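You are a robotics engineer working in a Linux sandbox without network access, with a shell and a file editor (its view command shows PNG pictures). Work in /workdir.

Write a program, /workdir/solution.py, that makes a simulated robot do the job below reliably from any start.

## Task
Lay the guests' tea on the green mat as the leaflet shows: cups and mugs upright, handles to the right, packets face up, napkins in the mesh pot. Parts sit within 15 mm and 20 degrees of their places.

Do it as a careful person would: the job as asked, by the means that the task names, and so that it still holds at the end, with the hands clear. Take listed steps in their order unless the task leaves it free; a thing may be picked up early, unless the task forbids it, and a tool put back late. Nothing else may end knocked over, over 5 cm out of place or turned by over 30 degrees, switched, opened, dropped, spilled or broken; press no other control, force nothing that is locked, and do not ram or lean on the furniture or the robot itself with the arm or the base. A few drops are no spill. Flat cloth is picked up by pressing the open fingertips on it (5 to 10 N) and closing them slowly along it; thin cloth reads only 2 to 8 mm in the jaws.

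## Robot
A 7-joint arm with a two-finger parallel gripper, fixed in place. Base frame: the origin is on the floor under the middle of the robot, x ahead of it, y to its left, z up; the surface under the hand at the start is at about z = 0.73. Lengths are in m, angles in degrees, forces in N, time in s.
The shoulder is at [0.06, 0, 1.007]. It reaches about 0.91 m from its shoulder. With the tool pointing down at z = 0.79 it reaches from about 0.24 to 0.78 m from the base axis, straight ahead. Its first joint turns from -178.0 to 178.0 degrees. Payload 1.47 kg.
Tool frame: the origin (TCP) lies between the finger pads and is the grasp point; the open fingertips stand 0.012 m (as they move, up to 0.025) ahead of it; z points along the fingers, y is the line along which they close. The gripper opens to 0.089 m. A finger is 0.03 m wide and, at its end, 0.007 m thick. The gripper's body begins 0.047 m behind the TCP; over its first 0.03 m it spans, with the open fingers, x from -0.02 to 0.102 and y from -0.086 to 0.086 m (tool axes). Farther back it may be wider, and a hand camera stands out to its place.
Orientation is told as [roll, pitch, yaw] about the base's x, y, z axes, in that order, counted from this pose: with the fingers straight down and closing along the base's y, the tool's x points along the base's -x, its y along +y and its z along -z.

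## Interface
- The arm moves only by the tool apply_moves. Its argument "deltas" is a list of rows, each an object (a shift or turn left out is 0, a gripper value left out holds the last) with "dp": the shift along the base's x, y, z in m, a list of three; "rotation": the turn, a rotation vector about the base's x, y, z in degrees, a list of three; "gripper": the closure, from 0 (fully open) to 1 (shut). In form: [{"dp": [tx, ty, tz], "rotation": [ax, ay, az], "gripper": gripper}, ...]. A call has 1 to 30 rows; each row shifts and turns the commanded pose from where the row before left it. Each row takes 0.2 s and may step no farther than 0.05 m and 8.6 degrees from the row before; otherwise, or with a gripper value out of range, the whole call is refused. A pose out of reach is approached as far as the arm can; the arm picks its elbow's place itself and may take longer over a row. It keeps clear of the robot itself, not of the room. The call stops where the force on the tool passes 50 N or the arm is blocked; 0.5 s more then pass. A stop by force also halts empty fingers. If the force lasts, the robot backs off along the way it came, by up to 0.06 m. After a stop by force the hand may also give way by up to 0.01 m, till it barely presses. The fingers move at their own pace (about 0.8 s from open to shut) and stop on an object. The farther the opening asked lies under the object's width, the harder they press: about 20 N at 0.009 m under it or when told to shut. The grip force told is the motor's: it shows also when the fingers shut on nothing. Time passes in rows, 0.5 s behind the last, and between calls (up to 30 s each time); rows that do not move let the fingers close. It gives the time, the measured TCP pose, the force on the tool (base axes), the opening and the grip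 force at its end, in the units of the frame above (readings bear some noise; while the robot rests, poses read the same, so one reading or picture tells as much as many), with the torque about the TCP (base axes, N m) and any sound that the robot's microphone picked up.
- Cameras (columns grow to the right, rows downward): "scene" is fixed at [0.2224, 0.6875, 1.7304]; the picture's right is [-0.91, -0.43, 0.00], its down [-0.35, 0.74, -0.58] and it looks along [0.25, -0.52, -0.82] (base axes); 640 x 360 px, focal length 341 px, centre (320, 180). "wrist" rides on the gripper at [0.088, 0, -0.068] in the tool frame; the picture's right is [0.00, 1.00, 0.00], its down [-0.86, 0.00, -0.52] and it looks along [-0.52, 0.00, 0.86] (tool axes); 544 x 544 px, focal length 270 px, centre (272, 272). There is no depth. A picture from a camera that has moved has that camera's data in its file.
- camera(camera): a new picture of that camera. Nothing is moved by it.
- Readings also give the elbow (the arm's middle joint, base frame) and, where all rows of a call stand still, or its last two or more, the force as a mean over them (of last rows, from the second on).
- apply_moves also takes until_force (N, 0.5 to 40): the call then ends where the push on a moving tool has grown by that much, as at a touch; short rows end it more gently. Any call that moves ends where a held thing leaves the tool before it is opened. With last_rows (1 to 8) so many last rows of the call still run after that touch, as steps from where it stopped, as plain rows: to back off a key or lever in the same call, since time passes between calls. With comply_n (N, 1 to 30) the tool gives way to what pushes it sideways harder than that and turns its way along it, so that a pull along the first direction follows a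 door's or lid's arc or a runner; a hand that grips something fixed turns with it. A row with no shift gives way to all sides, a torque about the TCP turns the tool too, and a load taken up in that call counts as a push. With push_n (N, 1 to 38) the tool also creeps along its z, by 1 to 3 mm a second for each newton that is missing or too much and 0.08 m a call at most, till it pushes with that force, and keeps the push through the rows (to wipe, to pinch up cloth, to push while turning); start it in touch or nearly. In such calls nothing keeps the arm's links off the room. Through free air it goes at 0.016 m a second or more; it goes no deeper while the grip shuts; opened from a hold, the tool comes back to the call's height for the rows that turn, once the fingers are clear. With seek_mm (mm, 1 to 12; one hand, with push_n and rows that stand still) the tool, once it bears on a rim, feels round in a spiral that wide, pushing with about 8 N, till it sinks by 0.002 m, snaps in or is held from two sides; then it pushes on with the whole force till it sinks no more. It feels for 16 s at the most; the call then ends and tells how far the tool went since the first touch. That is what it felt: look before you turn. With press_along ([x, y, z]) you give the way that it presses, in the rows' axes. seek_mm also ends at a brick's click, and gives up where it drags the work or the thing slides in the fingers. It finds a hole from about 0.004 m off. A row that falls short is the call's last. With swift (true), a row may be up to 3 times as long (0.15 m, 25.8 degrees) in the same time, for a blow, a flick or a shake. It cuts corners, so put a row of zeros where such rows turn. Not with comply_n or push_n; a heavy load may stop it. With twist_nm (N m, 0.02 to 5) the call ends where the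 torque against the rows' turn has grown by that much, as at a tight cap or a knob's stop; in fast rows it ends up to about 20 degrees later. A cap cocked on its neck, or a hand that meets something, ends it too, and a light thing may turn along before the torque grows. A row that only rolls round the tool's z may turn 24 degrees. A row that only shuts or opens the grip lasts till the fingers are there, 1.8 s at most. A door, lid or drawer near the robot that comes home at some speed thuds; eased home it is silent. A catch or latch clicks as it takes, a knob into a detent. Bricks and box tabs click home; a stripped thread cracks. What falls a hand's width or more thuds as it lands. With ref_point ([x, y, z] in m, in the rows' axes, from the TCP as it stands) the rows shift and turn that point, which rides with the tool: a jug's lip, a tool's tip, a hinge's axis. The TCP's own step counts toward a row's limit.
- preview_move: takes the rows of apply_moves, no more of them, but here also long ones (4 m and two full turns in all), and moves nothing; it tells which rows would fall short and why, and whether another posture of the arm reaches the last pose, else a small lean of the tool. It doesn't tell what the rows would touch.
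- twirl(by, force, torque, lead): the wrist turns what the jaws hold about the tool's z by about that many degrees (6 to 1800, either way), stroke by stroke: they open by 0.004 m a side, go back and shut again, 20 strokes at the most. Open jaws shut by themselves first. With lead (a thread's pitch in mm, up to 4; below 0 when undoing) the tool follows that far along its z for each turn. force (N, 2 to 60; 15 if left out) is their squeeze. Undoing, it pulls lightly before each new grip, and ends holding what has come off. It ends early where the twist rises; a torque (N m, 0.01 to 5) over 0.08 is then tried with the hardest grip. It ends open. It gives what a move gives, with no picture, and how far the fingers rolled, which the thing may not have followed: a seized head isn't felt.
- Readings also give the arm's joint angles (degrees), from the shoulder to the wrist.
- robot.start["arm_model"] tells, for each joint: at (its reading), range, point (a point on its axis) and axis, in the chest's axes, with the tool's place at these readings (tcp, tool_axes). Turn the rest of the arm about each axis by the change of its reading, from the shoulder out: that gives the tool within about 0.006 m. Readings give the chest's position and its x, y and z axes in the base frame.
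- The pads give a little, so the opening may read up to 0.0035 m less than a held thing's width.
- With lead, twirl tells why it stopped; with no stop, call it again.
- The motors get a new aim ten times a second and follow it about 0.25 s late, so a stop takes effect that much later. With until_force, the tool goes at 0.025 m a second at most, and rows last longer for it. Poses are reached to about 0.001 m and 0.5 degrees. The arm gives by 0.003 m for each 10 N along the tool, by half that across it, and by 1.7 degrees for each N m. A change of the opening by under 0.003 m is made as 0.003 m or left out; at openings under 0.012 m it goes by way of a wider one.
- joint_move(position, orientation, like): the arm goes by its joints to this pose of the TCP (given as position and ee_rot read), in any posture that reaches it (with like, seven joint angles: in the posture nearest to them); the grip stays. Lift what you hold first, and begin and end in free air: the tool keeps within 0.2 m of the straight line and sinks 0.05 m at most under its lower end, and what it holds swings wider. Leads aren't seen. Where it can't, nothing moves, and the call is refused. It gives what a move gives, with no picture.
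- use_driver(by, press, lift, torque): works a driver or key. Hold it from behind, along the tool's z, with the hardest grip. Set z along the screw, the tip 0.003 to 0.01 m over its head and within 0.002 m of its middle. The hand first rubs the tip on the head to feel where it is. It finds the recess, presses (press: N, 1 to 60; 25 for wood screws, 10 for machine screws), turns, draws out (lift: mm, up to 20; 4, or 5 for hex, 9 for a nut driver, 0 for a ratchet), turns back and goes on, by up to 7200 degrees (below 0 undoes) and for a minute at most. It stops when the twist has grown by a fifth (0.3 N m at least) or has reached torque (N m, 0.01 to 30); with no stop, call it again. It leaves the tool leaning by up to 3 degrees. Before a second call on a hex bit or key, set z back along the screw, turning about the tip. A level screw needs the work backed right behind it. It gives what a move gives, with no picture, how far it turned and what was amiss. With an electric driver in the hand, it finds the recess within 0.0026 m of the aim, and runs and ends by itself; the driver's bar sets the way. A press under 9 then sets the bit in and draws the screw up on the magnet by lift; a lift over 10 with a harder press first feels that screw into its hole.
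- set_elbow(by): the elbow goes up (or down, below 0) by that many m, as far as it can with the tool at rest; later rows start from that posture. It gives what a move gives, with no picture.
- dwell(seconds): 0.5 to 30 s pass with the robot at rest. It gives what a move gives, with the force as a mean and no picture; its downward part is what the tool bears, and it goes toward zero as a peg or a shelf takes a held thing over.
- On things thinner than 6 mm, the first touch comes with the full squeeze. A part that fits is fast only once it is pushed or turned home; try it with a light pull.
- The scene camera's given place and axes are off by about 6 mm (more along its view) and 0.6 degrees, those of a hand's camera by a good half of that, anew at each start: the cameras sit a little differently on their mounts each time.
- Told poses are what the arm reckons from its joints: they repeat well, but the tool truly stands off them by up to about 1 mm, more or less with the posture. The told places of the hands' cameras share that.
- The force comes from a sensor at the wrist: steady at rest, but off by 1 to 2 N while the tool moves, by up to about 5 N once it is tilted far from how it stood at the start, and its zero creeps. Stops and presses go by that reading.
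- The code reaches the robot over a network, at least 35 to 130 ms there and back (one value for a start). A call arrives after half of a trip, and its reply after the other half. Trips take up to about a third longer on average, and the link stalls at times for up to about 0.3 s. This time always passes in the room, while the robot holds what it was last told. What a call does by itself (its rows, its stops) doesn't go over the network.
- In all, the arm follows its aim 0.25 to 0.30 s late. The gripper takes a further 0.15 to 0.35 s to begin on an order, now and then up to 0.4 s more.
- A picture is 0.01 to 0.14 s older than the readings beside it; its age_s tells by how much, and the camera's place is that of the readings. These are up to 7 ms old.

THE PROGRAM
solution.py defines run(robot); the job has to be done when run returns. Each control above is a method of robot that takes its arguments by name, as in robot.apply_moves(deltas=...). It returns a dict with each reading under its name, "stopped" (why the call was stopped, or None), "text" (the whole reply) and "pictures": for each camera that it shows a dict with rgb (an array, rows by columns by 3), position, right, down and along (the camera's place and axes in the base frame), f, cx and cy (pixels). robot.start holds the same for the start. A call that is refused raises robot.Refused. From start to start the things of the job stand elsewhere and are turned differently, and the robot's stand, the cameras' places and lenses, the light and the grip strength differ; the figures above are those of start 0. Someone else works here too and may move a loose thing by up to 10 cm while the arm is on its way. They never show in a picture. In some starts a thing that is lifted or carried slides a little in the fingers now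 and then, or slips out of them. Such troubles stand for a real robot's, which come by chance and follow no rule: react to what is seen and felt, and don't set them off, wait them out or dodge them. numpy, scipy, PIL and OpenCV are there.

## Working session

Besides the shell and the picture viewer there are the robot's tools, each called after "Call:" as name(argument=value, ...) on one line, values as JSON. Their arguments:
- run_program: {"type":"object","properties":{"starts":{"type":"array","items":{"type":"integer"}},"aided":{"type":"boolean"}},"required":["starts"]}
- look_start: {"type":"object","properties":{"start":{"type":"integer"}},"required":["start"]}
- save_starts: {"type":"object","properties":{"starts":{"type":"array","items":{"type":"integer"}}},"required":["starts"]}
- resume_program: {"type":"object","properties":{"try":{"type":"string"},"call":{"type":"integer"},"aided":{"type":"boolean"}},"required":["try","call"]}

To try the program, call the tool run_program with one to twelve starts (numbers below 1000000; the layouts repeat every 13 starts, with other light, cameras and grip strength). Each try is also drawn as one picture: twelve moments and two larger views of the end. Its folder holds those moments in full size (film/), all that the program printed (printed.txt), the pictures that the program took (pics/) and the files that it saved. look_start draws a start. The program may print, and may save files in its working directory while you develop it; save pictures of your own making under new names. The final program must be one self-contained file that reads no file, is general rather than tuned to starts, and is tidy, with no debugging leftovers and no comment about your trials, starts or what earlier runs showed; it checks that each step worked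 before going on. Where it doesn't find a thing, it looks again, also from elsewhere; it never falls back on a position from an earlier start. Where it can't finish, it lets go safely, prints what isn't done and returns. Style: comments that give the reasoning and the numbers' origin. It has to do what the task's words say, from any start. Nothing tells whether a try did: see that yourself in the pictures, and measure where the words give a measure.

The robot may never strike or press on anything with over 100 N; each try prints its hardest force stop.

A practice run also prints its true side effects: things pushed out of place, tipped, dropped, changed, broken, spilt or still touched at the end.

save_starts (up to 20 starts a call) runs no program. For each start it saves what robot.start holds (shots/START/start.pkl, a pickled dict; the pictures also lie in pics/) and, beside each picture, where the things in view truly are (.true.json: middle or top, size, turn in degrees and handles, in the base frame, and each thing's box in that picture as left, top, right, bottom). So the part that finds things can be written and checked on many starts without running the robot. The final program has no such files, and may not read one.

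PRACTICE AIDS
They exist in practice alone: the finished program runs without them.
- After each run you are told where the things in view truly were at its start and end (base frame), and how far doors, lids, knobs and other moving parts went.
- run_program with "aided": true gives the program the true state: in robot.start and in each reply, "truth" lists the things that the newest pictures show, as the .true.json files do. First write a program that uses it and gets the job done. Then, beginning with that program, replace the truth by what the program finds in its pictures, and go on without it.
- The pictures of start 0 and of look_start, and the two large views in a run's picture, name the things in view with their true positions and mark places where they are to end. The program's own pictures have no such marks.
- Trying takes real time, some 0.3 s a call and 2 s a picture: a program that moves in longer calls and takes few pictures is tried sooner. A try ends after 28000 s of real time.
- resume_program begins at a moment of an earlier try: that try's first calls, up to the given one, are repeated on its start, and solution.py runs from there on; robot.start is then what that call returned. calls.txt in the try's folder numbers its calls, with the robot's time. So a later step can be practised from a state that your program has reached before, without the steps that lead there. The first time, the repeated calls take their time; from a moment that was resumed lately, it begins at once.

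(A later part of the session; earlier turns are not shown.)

View /workdir/view/sc0.png

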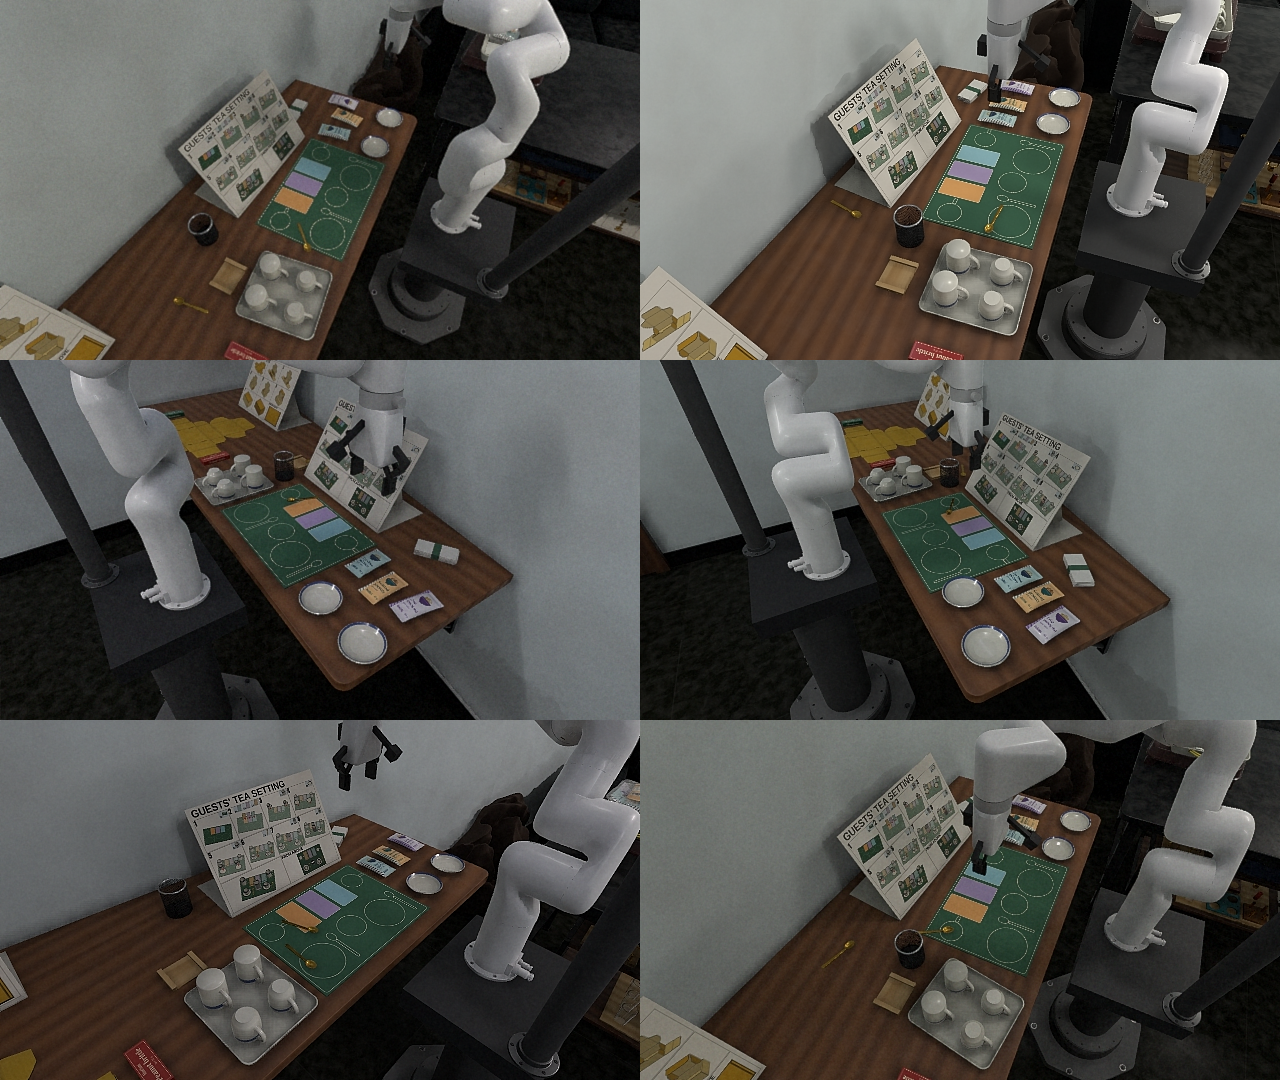

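View /workdir/view/sc1.png

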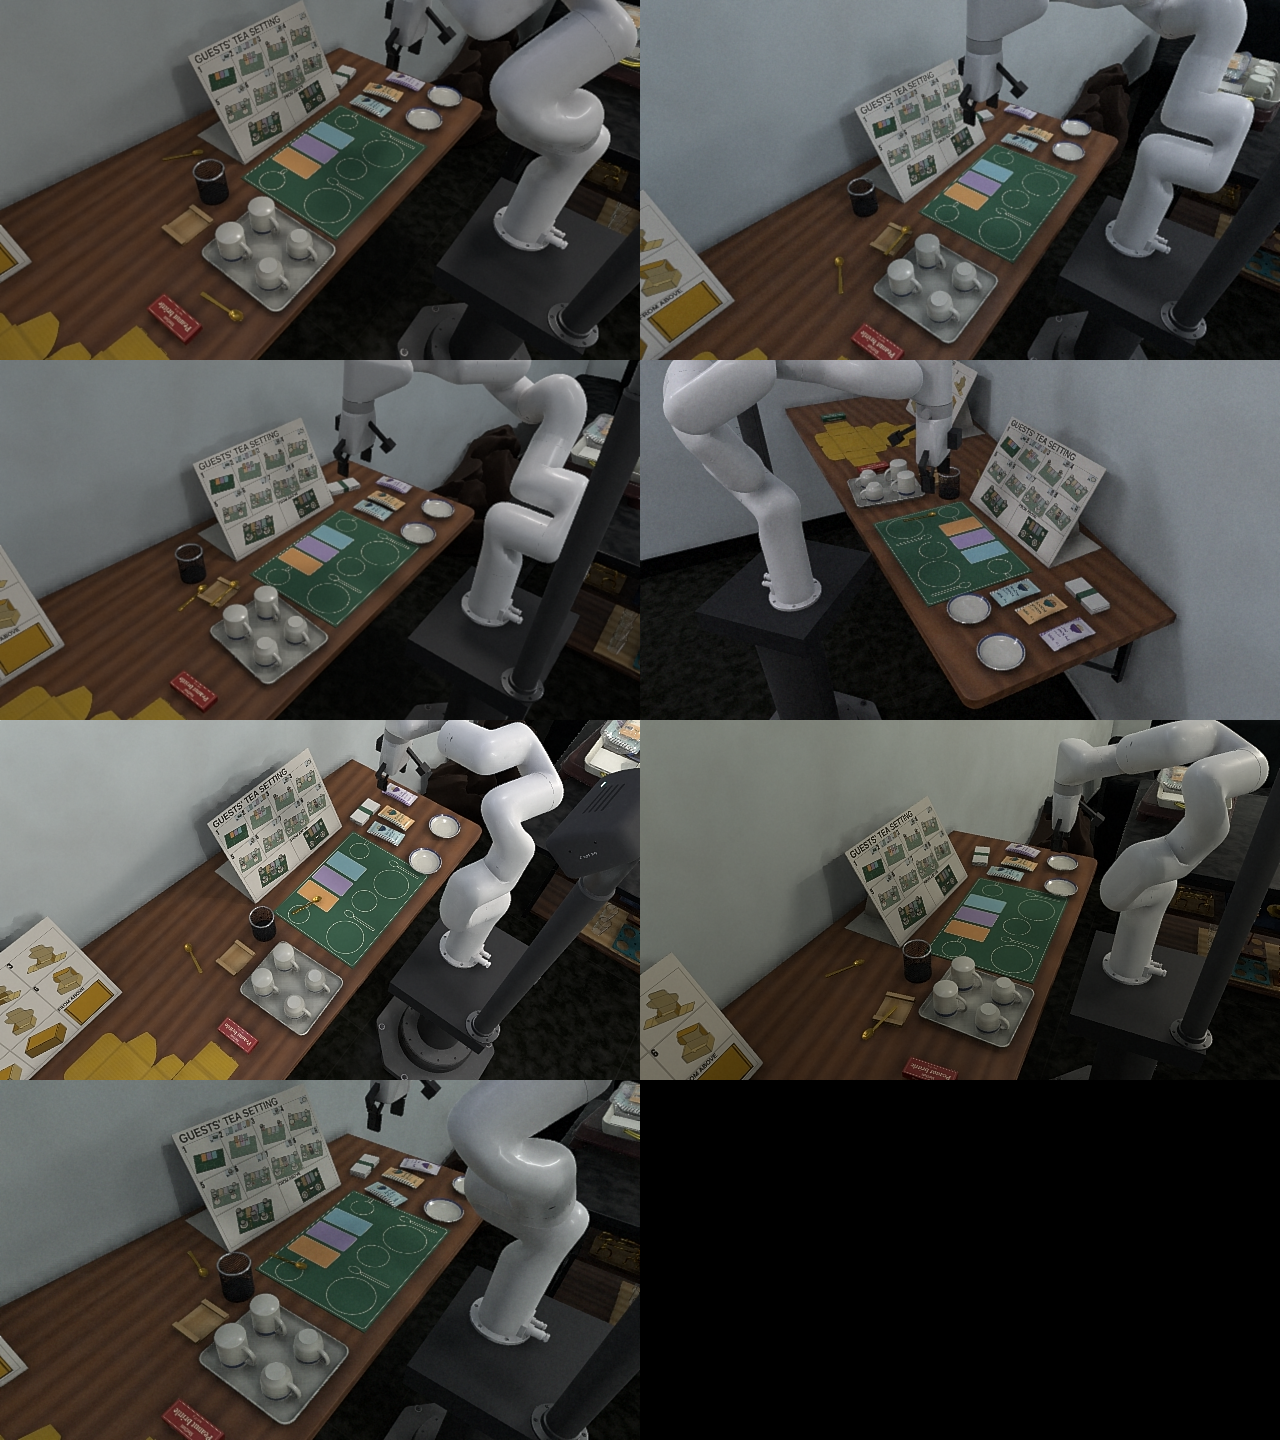

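```bash
cd /workdir; cat > solution.py <<'E'
import numpy as np
from scipy.spatial.transform import Rotation as Rot
from PIL import Image
R0=np.diag([-1.,1,-1])
def run(robot):
    st={'r':robot.start}
    def pose():
        r=st['r']; return np.array(r['position']), Rot.from_euler('xyz',r['ee_rot'],degrees=True).as_matrix()@R0
    def go(p,R):
        p0,Ra=pose()
        rv=Rot.from_matrix(R@Ra.T).as_rotvec(degrees=True); d=np.array(p)-p0
        n=int(max(np.linalg.norm(d)/0.045,np.linalg.norm(rv)/8))+1
        st['r']=robot.apply_moves(deltas=[{'dp':list(d/n),'rotation':list(rv/n)}]*n)
        print(st['r']['text'], list(st['r']['pictures']))
    def view(c,pitch,yaw=0):
        R=Rot.from_euler('xyz',[0,pitch,yaw],degrees=True).as_matrix()@R0
        go(np.array(c)-R@np.array([0.088,0,-0.068]),R)
        r=robot.camera(camera='wrist'); print(r.keys(), r['text'])
    view([0.44,0.02,1.02],-30)
    view([0.56,0.12,0.99],-30,-8)
    view([0.55,-0.07,0.99],-30,-8)
    view([0.52,-0.07,0.90],-42,-8)
    view([0.53,0.12,0.90],-42,-8)
    view([0.40,0.035,1.02],31,0)
    print(robot.preview_move(deltas=[{'dp':[0,0,-0.1],'rotation':[0,-120,0]}]))
    print([a for a in dir(robot) if not a.startswith('_')])
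E
```

```text
(no output)
```

Call:
run_program(starts=[1], aided=true)

```text
start 1: the program ran to its end; ended at 12 s after 13 calls; force stops 0; side effects: none; picture: runs/003_start1/film.png
truly, at the start (base frame, m): banded saucer middle [0.327, -0.25, 0.74], turned 180.0 degrees; banded cup middle [0.308, 0.443, 0.762], turned -172.0 degrees; banded mug middle [0.415, 0.446, 0.77], turned -172.0 degrees; brass spoon middle [0.784, 0.28, 0.733], turned 166.0 degrees; banded saucer middle [0.32, -0.4, 0.74], turned 152.0 degrees; banded cup middle [0.311, 0.351, 0.762], turned 179.0 degrees; banded mug middle [0.418, 0.354, 0.77], turned 179.0 degrees; brass spoon middle [0.39, 0.183, 0.737], turned 85.0 degrees; orange snack packet middle [0.492, -0.308, 0.741], turned -88.0 degrees; purple snack packet middle [0.491, -0.41, 0.741], turned -90.0 degrees; blue snack packet middle [0.504, -0.223, 0.741], turned -89.0 degrees; small mesh pot middle [0.579, 0.309, 0.774], turned 166.0 degrees; napkin bundle middle [0.628, -0.34, 0.739], turned -13.0 degrees; green tea mat middle [0.427, 0.035, 0.732], turned -90.0 degrees; tea setting leaflet middle [0.736, 0.016, 0.863], turned -98.0 degrees
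truly, at the end (base frame, m): banded saucer middle [0.327, -0.25, 0.74], turned 180.0 degrees; banded cup middle [0.308, 0.443, 0.762], turned -172.0 degrees; banded mug middle [0.415, 0.446, 0.77], turned -172.0 degrees; brass spoon middle [0.784, 0.28, 0.733], turned 166.0 degrees; banded saucer middle [0.32, -0.4, 0.74], turned 152.0 degrees; banded cup middle [0.311, 0.351, 0.762], turned 179.0 degrees; banded mug middle [0.418, 0.354, 0.77], turned 179.0 degrees; brass spoon middle [0.39, 0.183, 0.737], turned 85.0 degrees; orange snack packet middle [0.492, -0.308, 0.741], turned -88.0 degrees; purple snack packet middle [0.491, -0.41, 0.741], turned -90.0 degrees; blue snack packet middle [0.504, -0.223, 0.741], turned -89.0 degrees; small mesh pot middle [0.579, 0.309, 0.774], turned 166.0 degrees; green tea mat middle [0.427, 0.035, 0.732], turned -90.0 degrees; tea setting leaflet middle [0.736, 0.016, 0.863], turned -98.0 degrees; cup tray middle [0.368, 0.399, 0.738], turned -88.0 degrees; spoon rest middle [0.561, 0.429, 0.735], turned -90.0 degrees
ed', 'text', 'taken', 'truth', 'pictures']) taken
{'stopped': None, 'text': 'every row is in reach', 'every row is in reach': '', 'truth': [{'name': 'banded saucer', 'centre': [0.327, -0.25, 0.74], 'size': [0.106, 0.103, 0.019], 'yaw': 180.0, 'tilt': 0, 'foot_top_z': [0.73, 0.749]}, {'name': 'banded cup', 'centre': [0.308, 0.443, 0.762], 'size': [0.08, 0.058, 0.055], 'yaw': -172.0, 'tilt': 180, 'foot_top_z': [0.734, 0.789]}, {'name': 'banded mug', 'centre': [0.415, 0.446, 0.77], 'size': [0.084, 0.058, 0.072], 'yaw': -172.0, 'tilt': 180, 'foot_top_z': [0.734, 0.806]}, {'name': 'brass spoon', 'centre': [0.784, 0.28, 0.733], 'size': [0.108, 0.021, 0.006], 'yaw': 166.0, 'tilt': 0, 'foot_top_z': [0.73, 0.736]}, {'name':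 'banded saucer', 'centre': [0.32, -0.4, 0.74], 'size': [0.106, 0.103, 0.019], 'yaw': 152.0, 'tilt': 0, 'foot_top_z': [0.73, 0.749]}, {'name': 'banded cup', 'centre': [0.311, 0.351, 0.762], 'size': [0.08, 0.058, 0.055], 'yaw': 179.0, 'tilt': 180, 'foot_top_z': [0.734, 0.789]}, {'name': 'banded mug', 'centre': [0.418, 0.354, 0.77], 'size': [0.084, 0.058, 0.072], 'yaw': 179.0, 'tilt': 180, 'foot_top_z': [0.734, 0.806]}, {'name': 'brass spoon', 'centre': [0.39, 0.183, 0.737], 'size': [0.108, 0.021, 0.006], 'yaw': 85.0, 'tilt': 0, 'foot_top_z': [0.734, 0.74]}, {'name': 'orange snack packet', 'centre': [0.492, -0.308, 0.741], 'size': [0.058, 0.118, 0.022], 'yaw': -88.0, 'tilt': 0, 'foot_top_z': [0.73, 0.752]}, {'name': 'purple snack packet', 'centre': [0.491, -0.41, 0.741], 'size': [0.058, 0.118, 0.022], 'yaw': -90.0, 'tilt': 0, 'foot_top_z': [0.73, 0.752]}, {'name': 'blue snack packet', 'centre': [0.504, -0.223, 0.741], 'size': [0.058, 0.118, 0.022], 'yaw': -89.0, 'tilt': 0, 'foot_top_z': [0.73, 0.752]}, {'name': 'small mesh pot', 'centre': [0.579, 0.309, 0.774], 'size': [0.072, 0.072, 0.088], 'yaw': 166.0, 'tilt': 0, 'foot_top_z': [0.73, 0.818]}, {'name': 'napkin bundle', 'centre': [0.628, -0.34, 0.739], 'size': [0.052, 0.018, 0.116], 'yaw': -13.0, 'tilt': 90, 'foot_top_z': [0.73, 0.748]}, {'name': 'green tea mat', 'centre': [0.427, 0.035, 0.732], 'size': [0.42, 0.31, 0.004], 'yaw': -90.0, 'tilt': 0, 'foot_top_z': [0.73, 0.734]}, {'name': 'tea setting leaflet', 'centre': [0.736, 0.016, 0.863], 'size': [0.42, 0.193, 0.265], 'yaw': -98.0, 'tilt': 0, 'foot_top_z': [0.73, 0.995]}, {'name': 'cup tray', 'centre': [0.368, 0.399, 0.738], 'size': [0.2, 0.23, 0.016], 'yaw': -88.0, 'tilt': 0, 'foot_top_z': [0.73, 0.746]}], 'pictures': {}}
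['Refused', 'start']
```

```bash
cd /workdir; ls -R runs/003_start1; cut -c1-300 runs/003_start1/printed.txt | head -40; cat runs/003_start1/calls.txt | cut -c1-200
```

```text
runs/003_start1:
calls.txt
film
film.png
pics
printed.txt
solution.py

runs/003_start1/film:
00_0s.png
01_0s.png
02_5s.png
03_5s.png
04_5s.png
05_5s.png
06_12s.png
07_12s.png
08_12s.png
09_12s.png
10_12s.png
11_12s.png

runs/003_start1/pics:
000_scene.json
000_scene.png
000_wrist.json
000_wrist.png
002_wrist.json
002_wrist.png
004_wrist.json
004_wrist.png
007_wrist.json
007_wrist.png
009_wrist.json
009_wrist.png
011_wrist.json
011_wrist.png
014_wrist.json
014_wrist.png
t: 1.4
position: [0.5501, 0.0212, 1.0052]
ee_rot: [-0.2, -29.8, 0.3]
wrist_force: [0.2, 0.0, -0.3]
moment: [0.0, -0.02, 0.0]
grip_width: 0.0887
grasp_force: 0.0
joint angles: [79.5, -44.4, -65.2, 133.2, -63.3, 51.3, -134.0]
elbow: [0.072, -0.1951, 1.232]
joints allow a turn about the tool's z of: [350.0, -40.0]
chest position: [0.0, -0.0001, 1.0071]
chest axes: [[1.0, 0.0, 0.0], [0.0, 1.0, 0.0], [0.0, 0.0, 1.0]] []
dict_keys(['stopped', 'text', 'taken', 'truth', 'pictures']) taken
t: 3.0
position: [0.6694, 0.1042, 0.9753]
ee_rot: [0.0, -30.2, -8.2]
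wrist_force: [0.1, -0.2, -0.1]
moment: [0.02, -0.02, 0.02]
grip_width: 0.0887
grasp_force: 0.0
joint angles: [127.2, -34.1, -103.1, 108.4, -64.6, 48.9, -119.3]
elbow: [0.2062, -0.1081, 1.2428]
joints allow a turn about the tool's z of: [310.0, -60.0]
chest position: [0.0001, -0.0, 1.0071]
chest axes: [[1.0, 0.0001, 0.0], [-0.0001, 1.0, 0.0], [0.0, 0.0, 1.0]] []
dict_keys(['stopped', 'text', 'taken', 'truth', 'pictures']) taken
t: 5.5
position: [0.6594, -0.0847, 0.9751]
ee_rot: [0.4, -30.1, -8.3]
wrist_force: [0.3, -0.1, -0.1]
moment: [0.02, 0.01, 0.01]
grip_width: 0.0887
grasp_force: 0.0
joint angles: [99.5, -39.8, -95.7, 113.0, -63.0, 43.7, -139.8]
elbow: [0.1431, -0.1802, 1.229]
joints allow a turn about the tool's z of: [350.0, -40.0]
chest position: [0.0, -0.0001, 1.0071]
chest axes: [[1.0, 0.0, 0.0], [0.0, 1.0, 0.0], [0.0, 0.0, 1.0]] []
dict_keys(['stopped', 'text', 'taken', 'truth', 'pictures']) taken
t: 7.3
1 1.4 s apply_moves
2 1.5 s camera
3 3.0 s apply_moves
4 3.1 s camera
5 5.5 s apply_moves
6 5.5 s camera
7 7.3 s apply_moves
8 7.4 s camera
9 9.0 s apply_moves
10 9.1 s camera
11 11.7 s apply_moves
12 11.8 s camera
13 11.8 s preview_move
```

```bash
cd /workdir; python3 -c "
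from PIL import Image
import numpy as np
ims=[Image.open(f'runs/003_start1/pics/{n}_wrist.png').rotate(180).resize((816,816),Image.LANCZOS).crop((0,130,816,816)) for n in ['004','007','009','011']]
a=[np.array(i) for i in ims]
Image.fromarray(np.vstack([np.hstack(a[:2]),np.hstack([a[3],a[2]])])).save('view/leaf.png')
"
```

```text
(no output)
```

View /workdir/view/leaf.png

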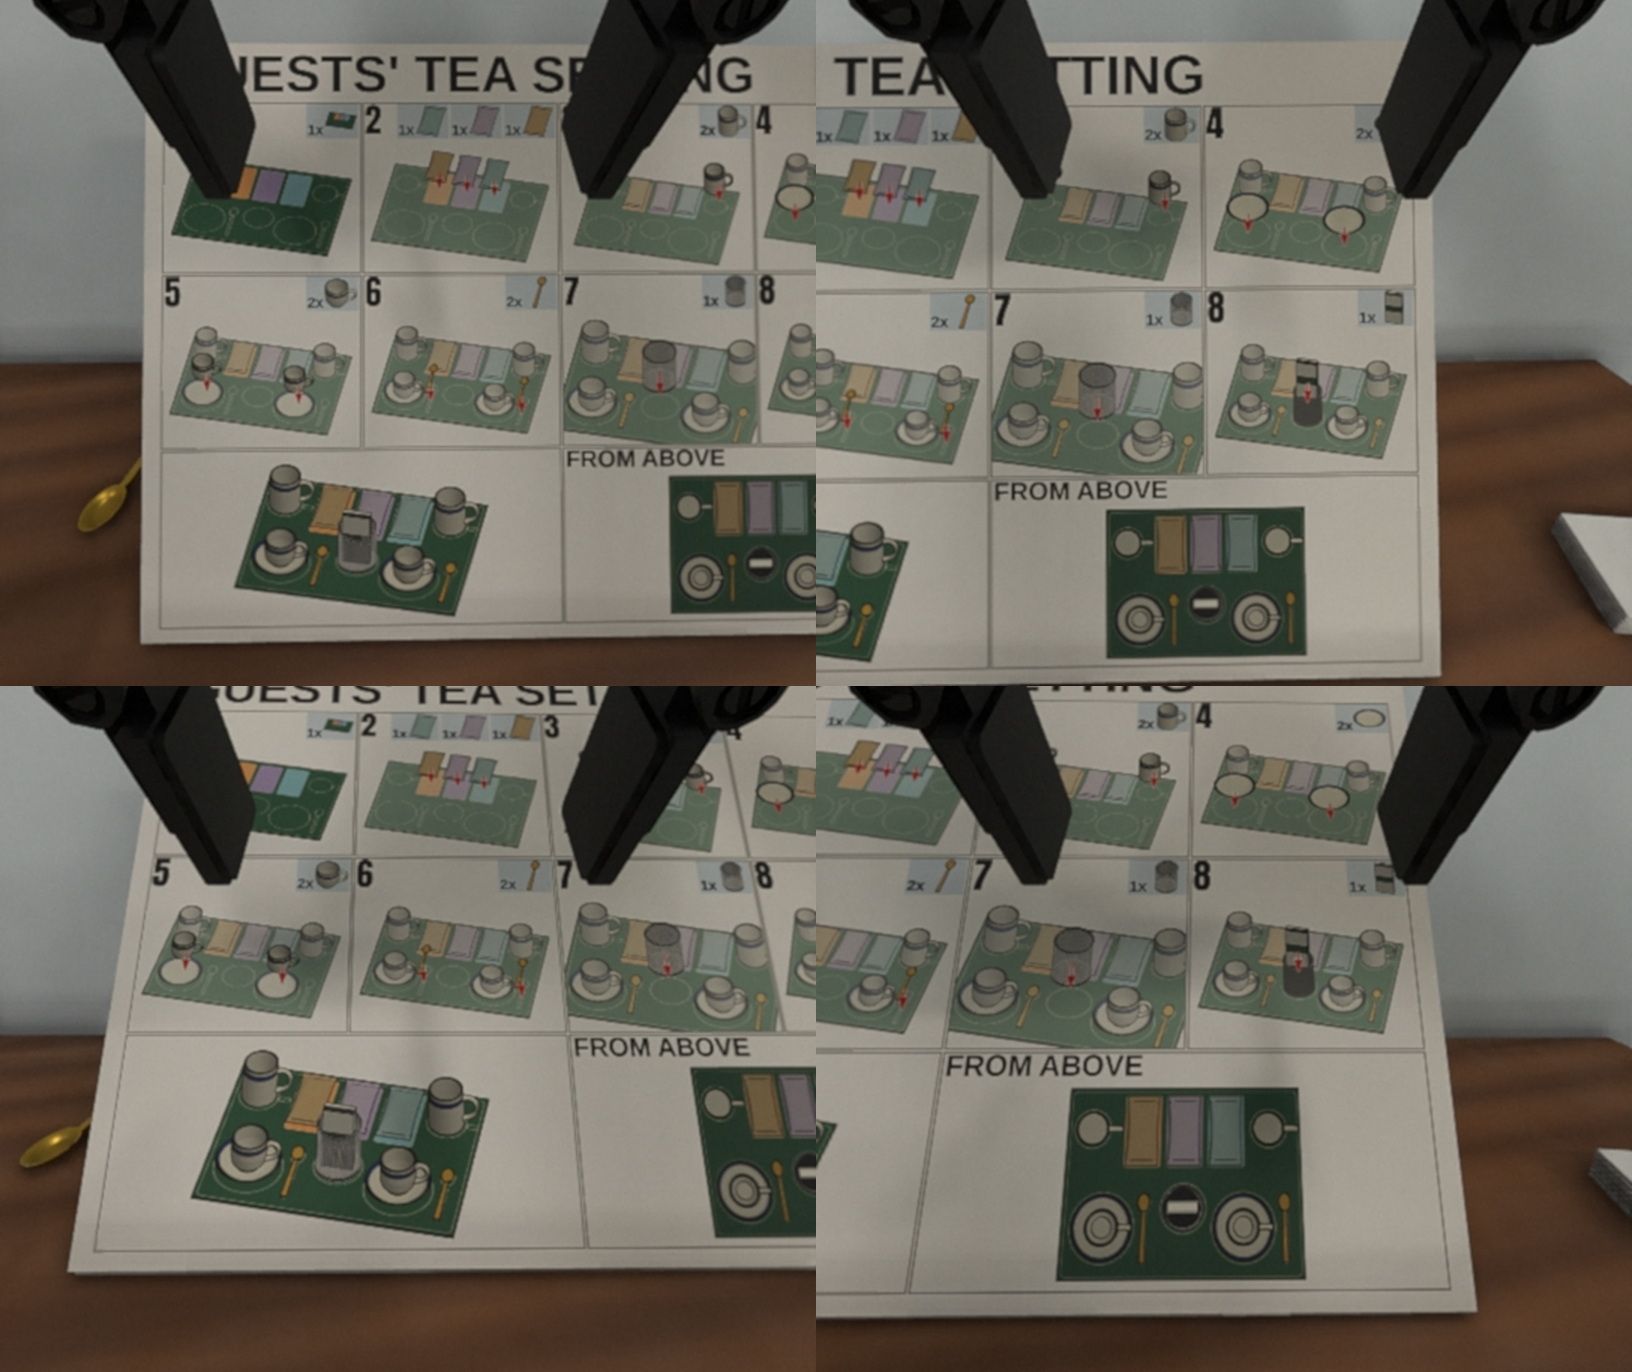

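View /workdir/runs/003_start1/pics/014_wrist.png

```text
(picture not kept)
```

```bash
cd /workdir; mkdir -p dev; cat > dev/base.py <<'E'
import numpy as np, cv2, pickle, time
from scipy.spatial.transform import Rotation as Rot
R0=np.diag([-1.,1,-1])
UP=np.array([0,0,1.])
def rot(axis,deg):
    a=np.asarray(axis,float); return Rot.from_rotvec(a/np.linalg.norm(a)*deg,degrees=True).as_matrix()
def heading(deg):
    return np.array([np.cos(np.radians(deg)),np.sin(np.radians(deg)),0.])
def tool(cam_dir,tilt=0,roll=0):
    """camera side toward heading cam_dir; tilt>0 lifts camera side (tool points toward cam_dir)"""
    x=heading(cam_dir); z=-UP; y=np.cross(z,x)
    R=np.column_stack([x,y,z])
    return R@rot([0,1,0],tilt)@rot([1,0,0],roll)
class Kin:
    def __init__(s,start):
        m=start['arm_model']; c=np.array(start['chest position']); A=np.array(start['chest axes']).T
        s.at=np.array(m['at']); s.lo,s.hi=np.array(m['range']).T
        s.pt=np.array(m['point'])@A.T+c; s.ax=np.array(m['axis'])@A.T; s.ax/=np.linalg.norm(s.ax,axis=1)[:,None]
        s.tcp=A@np.array(m['tcp'])+c; s.R=A@np.array(m['tool_axes']).T
        s.K=[np.array([[0,-a[2],a[1]],[a[2],0,-a[0]],[-a[1],a[0],0]]) for a in s.ax]
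    def fk(s,q):
        R=np.eye(3); t=np.zeros(3); P=[];A=[]
        for i,d in enumerate(np.radians(q-s.at)):
            P.append(R@s.pt[i]+t); A.append(R@s.ax[i])
            K=s.K[i]; Ri=np.eye(3)+np.sin(d)*K+(1-np.cos(d))*K@K
            t=t+R@(s.pt[i]-Ri@s.pt[i]); R=R@Ri
        return R@s.tcp+t,R@s.R,np.array(P),np.array(A)
    def ik(s,p,R,q=None,it=80):
        if q is None:
            az=np.degrees(np.arctan2(p[1],p[0]-s.pt[0][0]))
            q=np.array([az,0,0,100,0,70,0.])
            _,Rq,_,_=s.fk(q); x=Rq.T@R[:,0]; y=Rq.T@R[:,1]
            q[6]=np.degrees(np.arctan2(x[1]-y[0],x[0]+y[1]))
        q=np.array(q,float)
        for _ in range(it):
            pq,Rq,P,A=s.fk(q)
            e=np.r_[p-pq,0.25*cv2.Rodrigues(R@Rq.T)[0].ravel()]
            if np.linalg.norm(e)<2e-4: break
            J=np.vstack([np.cross(A,pq-P).T,0.25*A.T])
            W=np.array([1,1,.3,1,1,1,1])
            dq=np.degrees(W*((J*W).T@np.linalg.solve((J*W)@(J*W).T+1e-4*np.eye(6),e)))
            q=np.clip(q+dq*min(1,15/np.abs(dq).max()),s.lo+2,s.hi-2)
        return q,np.linalg.norm(e)
class Arm:
    def __init__(s,robot):
        s.robot=robot; s.kin=Kin(robot.start) if 'arm_model' in robot.start else None; s.take(robot.start); s.sync(); s.n=0
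    def take(s,r):
        s.r=r; s.p=np.array(r['position']); s.R=Rot.from_euler('xyz',r['ee_rot'],degrees=True).as_matrix()@R0
        s.q=np.array(r['joint angles']); s.w=r['grip_width']; s.f=np.array(r['wrist_force'])
    def sync(s): s.cp,s.cR=s.p.copy(),s.R.copy()
    def log(s,tag=''):
        r=s.r; print(tag,'t',r['t'],'p',r['position'],'err',np.round((s.p-s.cp)*1000,1),round(np.degrees(Rot.from_matrix(s.R@s.cR.T).magnitude()),1),'F',r['wrist_force'],'M',r['moment'],'w',s.w,r['grasp_force'],'q',np.round(s.q).astype(int).tolist(),r['stopped'] or '',{k:v for k,v in r.items() if k not in('t','position','ee_rot','wrist_force','moment','grip_width','grasp_force','joint angles','elbow','chest position','chest axes','stopped','text','truth','pictures','arm_model') and not k.startswith('joints allow')} or '')
    def path(s,poses,step=0.04,turn=8,width=None,tag='',**kw):
        rows=[]; p0,Ra=s.cp,s.cR
        for p,R in poses:
            p=np.array(p,float); rv=Rot.from_matrix(R@Ra.T).as_rotvec(degrees=True); d=p-p0
            n=int(max(np.linalg.norm(d)/step,np.linalg.norm(rv)/turn))+1
            rows+=[{'dp':list(d/n),'rotation':list(rv/n)} for _ in range(n)]
            p0,Ra=p,R
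        if width is not None: rows[0]['gripper']=closure(width)
        s.cp,s.cR=p0,Ra
        for i in range(0,len(rows),30):
            s.take(s.robot.apply_moves(deltas=rows[i:i+30],**kw))
            if s.r['stopped']: break
        s.log(tag)
        if s.r['stopped']: s.sync()
        return s.r['stopped']
    def go(s,p,R=None,**kw): return s.path([(p,s.cR if R is None else R)],**kw)
    def grip(s,width,tag='grip'):
        s.take(s.robot.apply_moves(deltas=[{'gripper':closure(width)}])); s.log(tag+' %.3f'%width)
    def jump(s,p,R,q=None):
        p=np.array(p,float); q,e=s.kin.ik(p,R,q)
        s.take(s.robot.joint_move(position=list(p),orientation=list(Rot.from_matrix(R@R0.T).as_euler('xyz',degrees=True)),like=list(q)))
        s.cp,s.cR=p,R; s.log('jump %s %.4f'%(np.round(q),e))
    def pic(s,name='',cam='wrist'):
        r=s.robot.camera(camera=cam); s.truth=r.get('truth'); P=r['pictures'][cam]
        pickle.dump(dict(P,p=s.p,R=s.R,w=s.w,truth=s.truth),open('p%02d_%s.pkl'%(s.n,name),'wb')); s.n+=1
        return P
    def true(s,name,near=None):
        T=s.r.get('truth') or s.truth
        c=[t for t in T if name in t['name']]
        if near is not None: c.sort(key=lambda t:np.linalg.norm(np.array(t['centre'][:2])-near[:2]))
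        return c[0]
def closure(w): return float(np.clip(1-w/0.089,0,1))
CAM=np.array([0.088,0,-0.068])
E
cat > dev/e1.py <<'E'
def run(robot):
    a=Arm(robot)
    def side(target,dirn,dist,h):
        # camera looks along heading dirn
        c=np.array(target)-heading(dirn)*dist; c[2]=0.73+h
        R=tool(dirn+180,-25)
        p=c-R@CAM
        return p,R
    a.jump([0.40,-0.1,1.0],tool(0))
    a.pic('top')
    a.jump([0.36,-0.15,0.95],tool(90,-25))
    p,R=side([0.327,-0.25,0],-90,0.13,0.06); a.go(p,R); a.pic('saucer')
    p,R=side([0.504,-0.223,0],-90,0.11,0.06); a.go(p+[0,0,0.03],R); a.go(p); a.pic('packet')
    for w in (0.06,0.03,0.01,0.0): a.grip(w); a.pic('fing')
    a.grip(0.089)
    a.go([0.40,0.0,0.95])
    a.jump([0.40,0.1,0.95],tool(-90,-25))
    p,R=side([0.418,0.354,0],90,0.17,0.07); a.go(p,R); a.pic('mug')
    p,R=side([0.311,0.351,0],90,0.17,0.07); a.go(p,R); a.pic('cup')
    a.go(p+[0.05,0,0.15])
    R=tool(-90,-20); a.go(np.array([0.37,0.38,0.95])-R@CAM,R); a.pic('tray')
    a.go(np.array([0.56,0.33,0.95])-R@CAM,R); a.pic('pot')
    a.go(np.array([0.39,0.16,0.95])-R@CAM,R)
    a.go(np.array([0.39,0.16,0.84])-R@CAM,R); a.pic('spoon')
E
cat dev/base.py dev/e1.py > solution.py
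```

```text
(no output)
```

Call:
run_program(starts=[1], aided=true)

```text
start 1: the program ran to its end; ended at 38 s after 31 calls; force stops 0; side effects: none; picture: runs/004_start1/film.png
truly, at the start (base frame, m): banded saucer middle [0.327, -0.25, 0.74], turned 180.0 degrees; banded cup middle [0.308, 0.443, 0.762], turned -172.0 degrees; banded mug middle [0.415, 0.446, 0.77], turned -172.0 degrees; brass spoon middle [0.784, 0.28, 0.733], turned 166.0 degrees; banded saucer middle [0.32, -0.4, 0.74], turned 152.0 degrees; banded cup middle [0.311, 0.351, 0.762], turned 179.0 degrees; banded mug middle [0.418, 0.354, 0.77], turned 179.0 degrees; brass spoon middle [0.39, 0.183, 0.737], turned 85.0 degrees; orange snack packet middle [0.492, -0.308, 0.741], turned -88.0 degrees; purple snack packet middle [0.491, -0.41, 0.741], turned -90.0 degrees; blue snack packet middle [0.504, -0.223, 0.741], turned -89.0 degrees; small mesh pot middle [0.579, 0.309, 0.774], turned 166.0 degrees; napkin bundle middle [0.628, -0.34, 0.739], turned -13.0 degrees; green tea mat middle [0.427, 0.035, 0.732], turned -90.0 degrees; tea setting leaflet middle [0.736, 0.016, 0.863], turned -98.0 degrees
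truly, at the end (base frame, m): banded saucer middle [0.367, -0.275, 0.74], turned 179.0 degrees; banded cup middle [0.308, 0.443, 0.762], turned -172.0 degrees; banded mug middle [0.415, 0.446, 0.77], turned -172.0 degrees; brass spoon middle [0.784, 0.28, 0.733], turned 166.0 degrees; banded cup middle [0.311, 0.351, 0.762], turned 179.0 degrees; banded mug middle [0.418, 0.354, 0.77], turned 179.0 degrees; brass spoon middle [0.39, 0.183, 0.737], turned 85.0 degrees; orange snack packet middle [0.492, -0.308, 0.741], turned -88.0 degrees; purple snack packet middle [0.491, -0.41, 0.741], turned -90.0 degrees; blue snack packet middle [0.504, -0.226, 0.741], turned -87.0 degrees; small mesh pot middle [0.579, 0.309, 0.774], turned 166.0 degrees; napkin bundle middle [0.628, -0.34, 0.739], turned -13.0 degrees; cup tray middle [0.368, 0.399, 0.738], turned -88.0 degrees; green tea mat middle [0.427, 0.035, 0.732], turned -90.0 degrees; spoon rest middle [0.561, 0.429, 0.735], turned -90.0 degrees; red brittle carton middle [0.395, 0.593, 0.738], turned 2.0 degrees
truly, parts that move: yellow mailer right inner wall turns from 90 (shut) to 0 (open) degrees: 0 at the start, 0 to 0 on the way, 0 at the end
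1]  
 t 10.5 p [0.504, -0.2223, 0.7665] err [ 0.  -0.8  0.9] 0.2 F [0.1, -0.4, -0.3] M [0.04, 0.04, 0.01] w 0.0887 0.0 q [-24, 22, 3, 127, -52, 32, -66]  
grip 0.060 t 13.3 p [0.5065, -0.2222, 0.7738] err [ 2.5 -0.7  8.2] 0.5 F [-1.6, 1.4, 15.9] M [0.13, 0.14, -0.06] w 0.0568 5.3 q [-24, 22, 4, 127, -51, 32, -67]  {'mean force': [-0.51, 0.23, 9.27]}
grip 0.030 t 15.4 p [0.5068, -0.2225, 0.7787] err [ 2.8 -1.  13.1] 0.5 F [-6.0, 2.8, 23.5] M [0.17, 0.3, 0.0] w 0.0368 12.8 q [-24, 21, 4, 127, -50, 33, -68]  {'mean force': [-2.54, 1.44, 16.48]}
grip 0.010 t 16.4 p [0.5093, -0.2232, 0.7807] err [ 5.3 -1.7 15.1] 0.6 F [-3.0, 2.7, 26.5] M [0.16, 0.23, -0.01] w 0.0168 6.7 q [-24, 21, 4, 126, -50, 33, -68]  {'mean force': [-5.28, 2.73, 25.53]}
grip 0.000 t 17.7 p [0.5089, -0.2238, 0.7799] err [ 4.9 -2.3 14.3] 1.1 F [-1.5, 0.3, 22.6] M [0.12, 0.08, -0.02] w 0.0 16.8 q [-24, 21, 4, 127, -51, 32, -67]  {'mean force': [-1.29, 0.23, 22.92]}
grip 0.089 t 20.9 p [0.5096, -0.2228, 0.7794] err [ 5.6 -1.3 13.8] 0.1 F [0.5, -0.1, 0.4] M [0.05, 0.07, -0.04] w 0.0887 0.1 q [-24, 21, 4, 126, -50, 33, -69]  {'mean force': [0.22, -0.3, 0.09]}
 t 23.1 p [0.3998, -0.0003, 0.9498] err [-0.2 -0.3 -0.2] 0.4 F [-0.1, 0.0, -0.4] M [-0.01, 0.0, -0.01] w 0.0887 0.0 q [-6, -22, 20, 142, -20, 65, -69]  
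jump [  5. -23.  -2. 145.  28.  60.  78.] 0.0000 t 26.8 p [0.4006, 0.0998, 0.9502] err [ 0.6 -0.2  0.2] 0.3 F [0.1, 0.0, 0.5] M [-0.04, 0.0, 0.0] w 0.0887 0.1 q [5, -22, -2, 145, 28, 60, 78]  
 t 28.8 p [0.4182, 0.2926, 0.776] err [0.2 0.1 0.4] 0.3 F [0.0, 0.2, 0.3] M [-0.05, -0.04, -0.01] w 0.0887 0.1 q [21, 15, 15, 138, 54, 21, 75]  
 t 30.0 p [0.3104, 0.2891, 0.7753] err [-0.6 -0.4 -0.3] 0.3 F [0.0, 0.2, 0.4] M [-0.05, 0.02, 0.0] w 0.0887 0.0 q [25, 4, 25, 153, 76, 15, 66]  
 t 31.6 p [0.361, 0.2889, 0.926] err [ 0.  -0.6  0.4] 0.1 F [0.0, 0.0, 0.5] M [-0.06, -0.01, -0.01] w 0.0887 0.0 q [17, -16, 19, 145, 40, 42, 98]  
 t 33.2 p [0.371, 0.4865, 0.9161] err [ 1.   0.5 -0.1] 0.3 F [0.0, 0.2, 0.6] M [-0.05, 0.0, 0.0] w 0.0887 0.0 q [27, 15, 29, 115, 7, 36, 139]  
 t 34.9 p [0.5597, 0.4366, 0.9166] err [-0.3  0.6  0.4] 0.2 F [-0.7, 0.4, 0.7] M [-0.06, -0.08, -0.03] w 0.0887 0.1 q [20, 34, 22, 86, 5, 50, 124]  
 t 37.1 p [0.3897, 0.2658, 0.9162] err [-0.3 -0.2  0. ] 0.2 F [0.0, 0.1, 0.6] M [-0.04, 0.0, 0.0] w 0.0887 0.0 q [8, -12, 24, 141, 32, 44, 99]  
 t 38.3 p [0.3903, 0.2663, 0.8067] err [0.3 0.3 0.5] 0.2 F [0.2, 0.0, 0.6] M [-0.02, 0.0, 0.0] w 0.0887 0.1 q [10, 4, 26, 146, 38, 23, 90]
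```

```bash
cd /workdir; ls runs/004_start1; head -5 runs/004_start1/printed.txt | cut -c1-200; cat > dev/show.py <<'E'
import sys,pickle,glob,numpy as np,cv2
# show.py rundir cols scale idx...
d=sys.argv[1]; cols=int(sys.argv[2]); sc=float(sys.argv[3]); fs=sorted(glob.glob(d+'/**/p[0-9]*.pkl',recursive=True))
idx=[int(i) for i in sys.argv[4:]] or range(len(fs))
ims=[]
for i in idx:
    P=pickle.load(open(fs[i],'rb')); im=P['rgb']
    if im.shape[0]==544: im=im[:480][::-1,::-1]
    else: im=cv2.resize(im,(544,306)); im=np.vstack([im,np.zeros((174,544,3),np.uint8)])
    im=cv2.resize(np.ascontiguousarray(im),None,fx=sc,fy=sc,interpolation=cv2.INTER_AREA if sc<1 else cv2.INTER_CUBIC)
    im=np.clip(255*(im/255.)**0.75,0,255).astype(np.uint8)
    cv2.putText(im,fs[i].split('/')[-1][:-4],(4,14),0,0.5,(255,255,0),1); ims.append(im)
while len(ims)%cols: ims.append(np.zeros_like(ims[0]))
cv2.imwrite('/workdir/view/s.png',np.vstack([np.hstack(ims[i:i+cols]) for i in range(0,len(ims),cols)])[:,:,::-1])
E
python3 dev/show.py runs/004_start1 3 1 1 2 6 7 8 9 10 11 0
```

```text
calls.txt
film
film.png
p00_top.pkl
p01_saucer.pkl
p02_packet.pkl
p03_fing.pkl
p04_fing.pkl
p05_fing.pkl
p06_fing.pkl
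p07_mug.pkl
p08_cup.pkl
p09_tray.pkl
p10_pot.pkl
p11_spoon.pkl
pics
printed.txt
solution.py
jump [-16. -24.   0. 135.   0.  69. -16.] 0.0000 t 3.2 p [0.3999, -0.0997, 0.9992] err [-0.1  0.3 -0.8] 0.1 F [0.1, 0.1, 0.2] M [-0.02, 0.01, 0.0] w 0.0887 0.0 q [-15, -24, -1, 135, 0, 69, -16]  
jump [-15. -31.   2. 152. -28.  56. -88.] 0.0000 t 5.5 p [0.3599, -0.15, 0.9496] err [-0.1  0.  -0.4] 0.3 F [0.4, -0.2, 0.0] M [0.04, 0.05, -0.03] w 0.0887 0.0 q [-15, -30, 3, 152, -28, 56, -88]  
 t 7.3 p [0.3271, -0.2288, 0.766] err [ 0.1 -0.3  0.4] 0.2 F [0.1, -0.4, -0.1] M [0.06, 0.02, -0.01] w 0.0887 0.0 q [-34, 2, -5, 156, -76, 20, -57]  
 t 9.7 p [0.5033, -0.2227, 0.7964] err [-0.7 -1.2  0.8] 0.2 F [0.0, -0.2, -0.3] M [0.01, 0.0, 0.0] w 0.0887 0.0 q [-25, 18, 5, 128, -48, 35, -71]  
 t 10.5 p [0.504, -0.2223, 0.7665] err [ 0.  -0.8  0.9] 0.2 F [0.1, -0.4, -0.3] M [0.04, 0.04, 0.01] w 0.0887 0.0 q [-24, 22, 3, 127, -52, 32, -66]  
```

View /workdir/view/s.png

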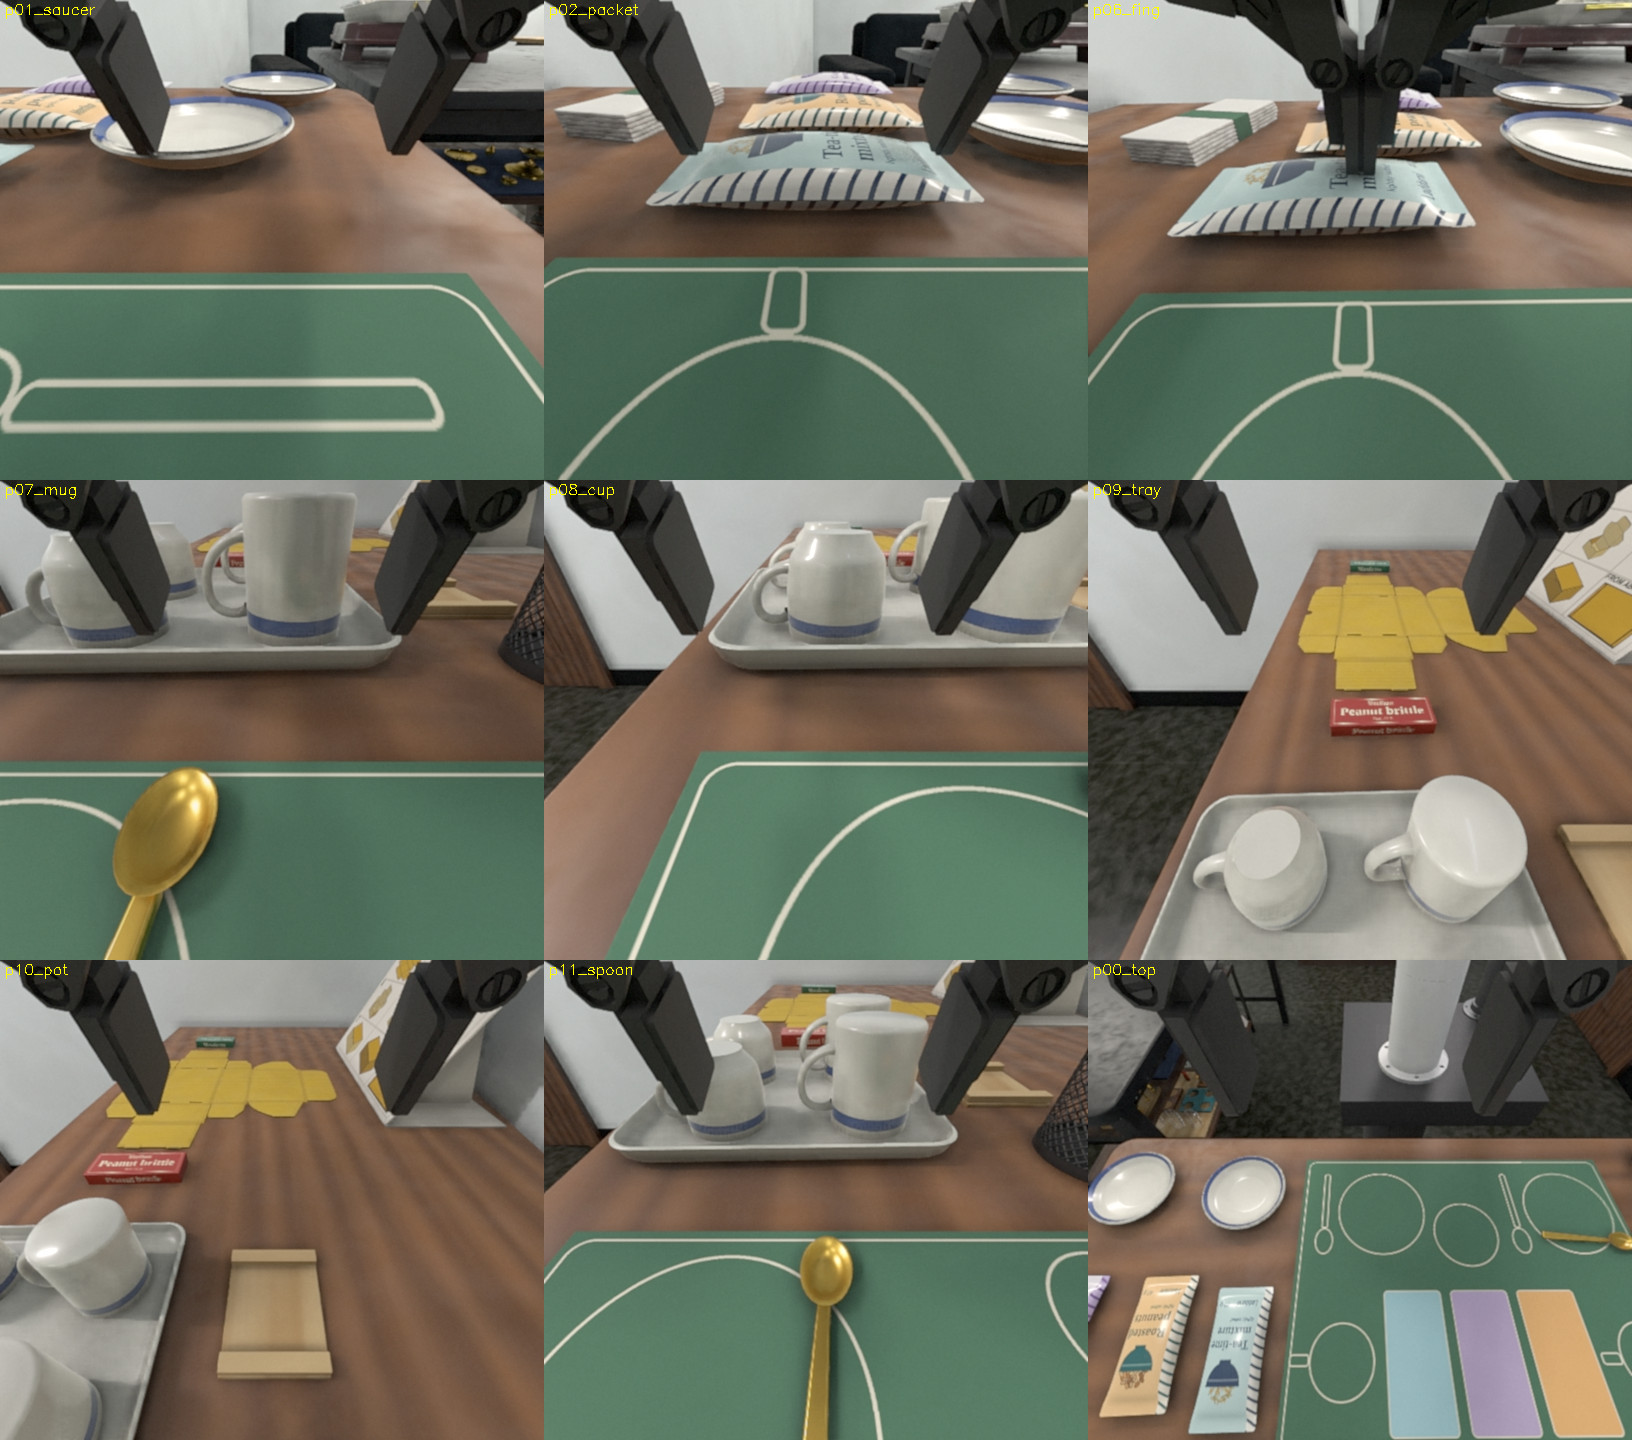

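```bash
cd /workdir; sed -i 's/r=s.r; print(tag,/r=s.r; say(tag,/' dev/base.py; cat >> dev/base.py <<'E'
_L=open('log.txt','w')
def say(*a): print(*a,file=_L,flush=True)
def tt(t): return '%s c%s yaw %s tilt %s z%s'%(t['name'],t['centre'],t['yaw'],t['tilt'],t['foot_top_z'])
E
cat > dev/e2.py <<'E'
def run(robot):
    a=Arm(robot)
    a.jump([0.36,-0.3,0.92],tool(0))
    for beta in (45,30,15,0):
        a.go([0.36,-0.33,0.90],tool(0),width=0.03); a.pic('look')
        t=a.true('saucer',np.array([0.33,-0.25])); say('=====',beta,tt(t)); c=np.array(t['centre'])
        u=heading(90)
        # tool y along +-u
        R=tool(0); R=rot(np.cross(UP,u),beta)@R
        z=R[:,2]
        tip=c+u*(0.0525-0.008); tip[2]=0.73+0.0115
        a.go(tip-z*0.025+[0,0,0.05],R,width=0.016)
        a.pic('pre'); t=a.true('saucer',c); say(tt(t)); c=np.array(t['centre'])
        tip=c+u*(0.0525-0.007); tip[2]=0.73+0.0125
        if beta<20: tip=c+u*(0.0525-0.004); tip[2]=0.73+0.014
        p=tip-z*0.025
        a.go(p-z*0.02); a.go(p,until_force=6); a.pic('at'); say(tt(a.true('saucer',c)))
        a.grip(0); say(tt(a.true('saucer',c)))
        a.go(a.cp+[0,0,0.04]); a.pic('up'); say(tt(a.true('saucer',c)))
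        a.go(a.cp+[0.02,0,0.0]);a.go(a.cp+[-0.02,0,0.0]); say(tt(a.true('saucer',c)))
        a.go(a.cp+[0,0,-0.041],until_force=3); say(tt(a.true('saucer',c)))
        a.grip(0.016); say(tt(a.true('saucer',c)))
        a.go(a.cp-z*0.03); say(tt(a.true('saucer',c)))
        a.go(a.cp+[0,0,0.05])
E
cat dev/base.py dev/e2.py > solution.py
```

```text
(no output)
```

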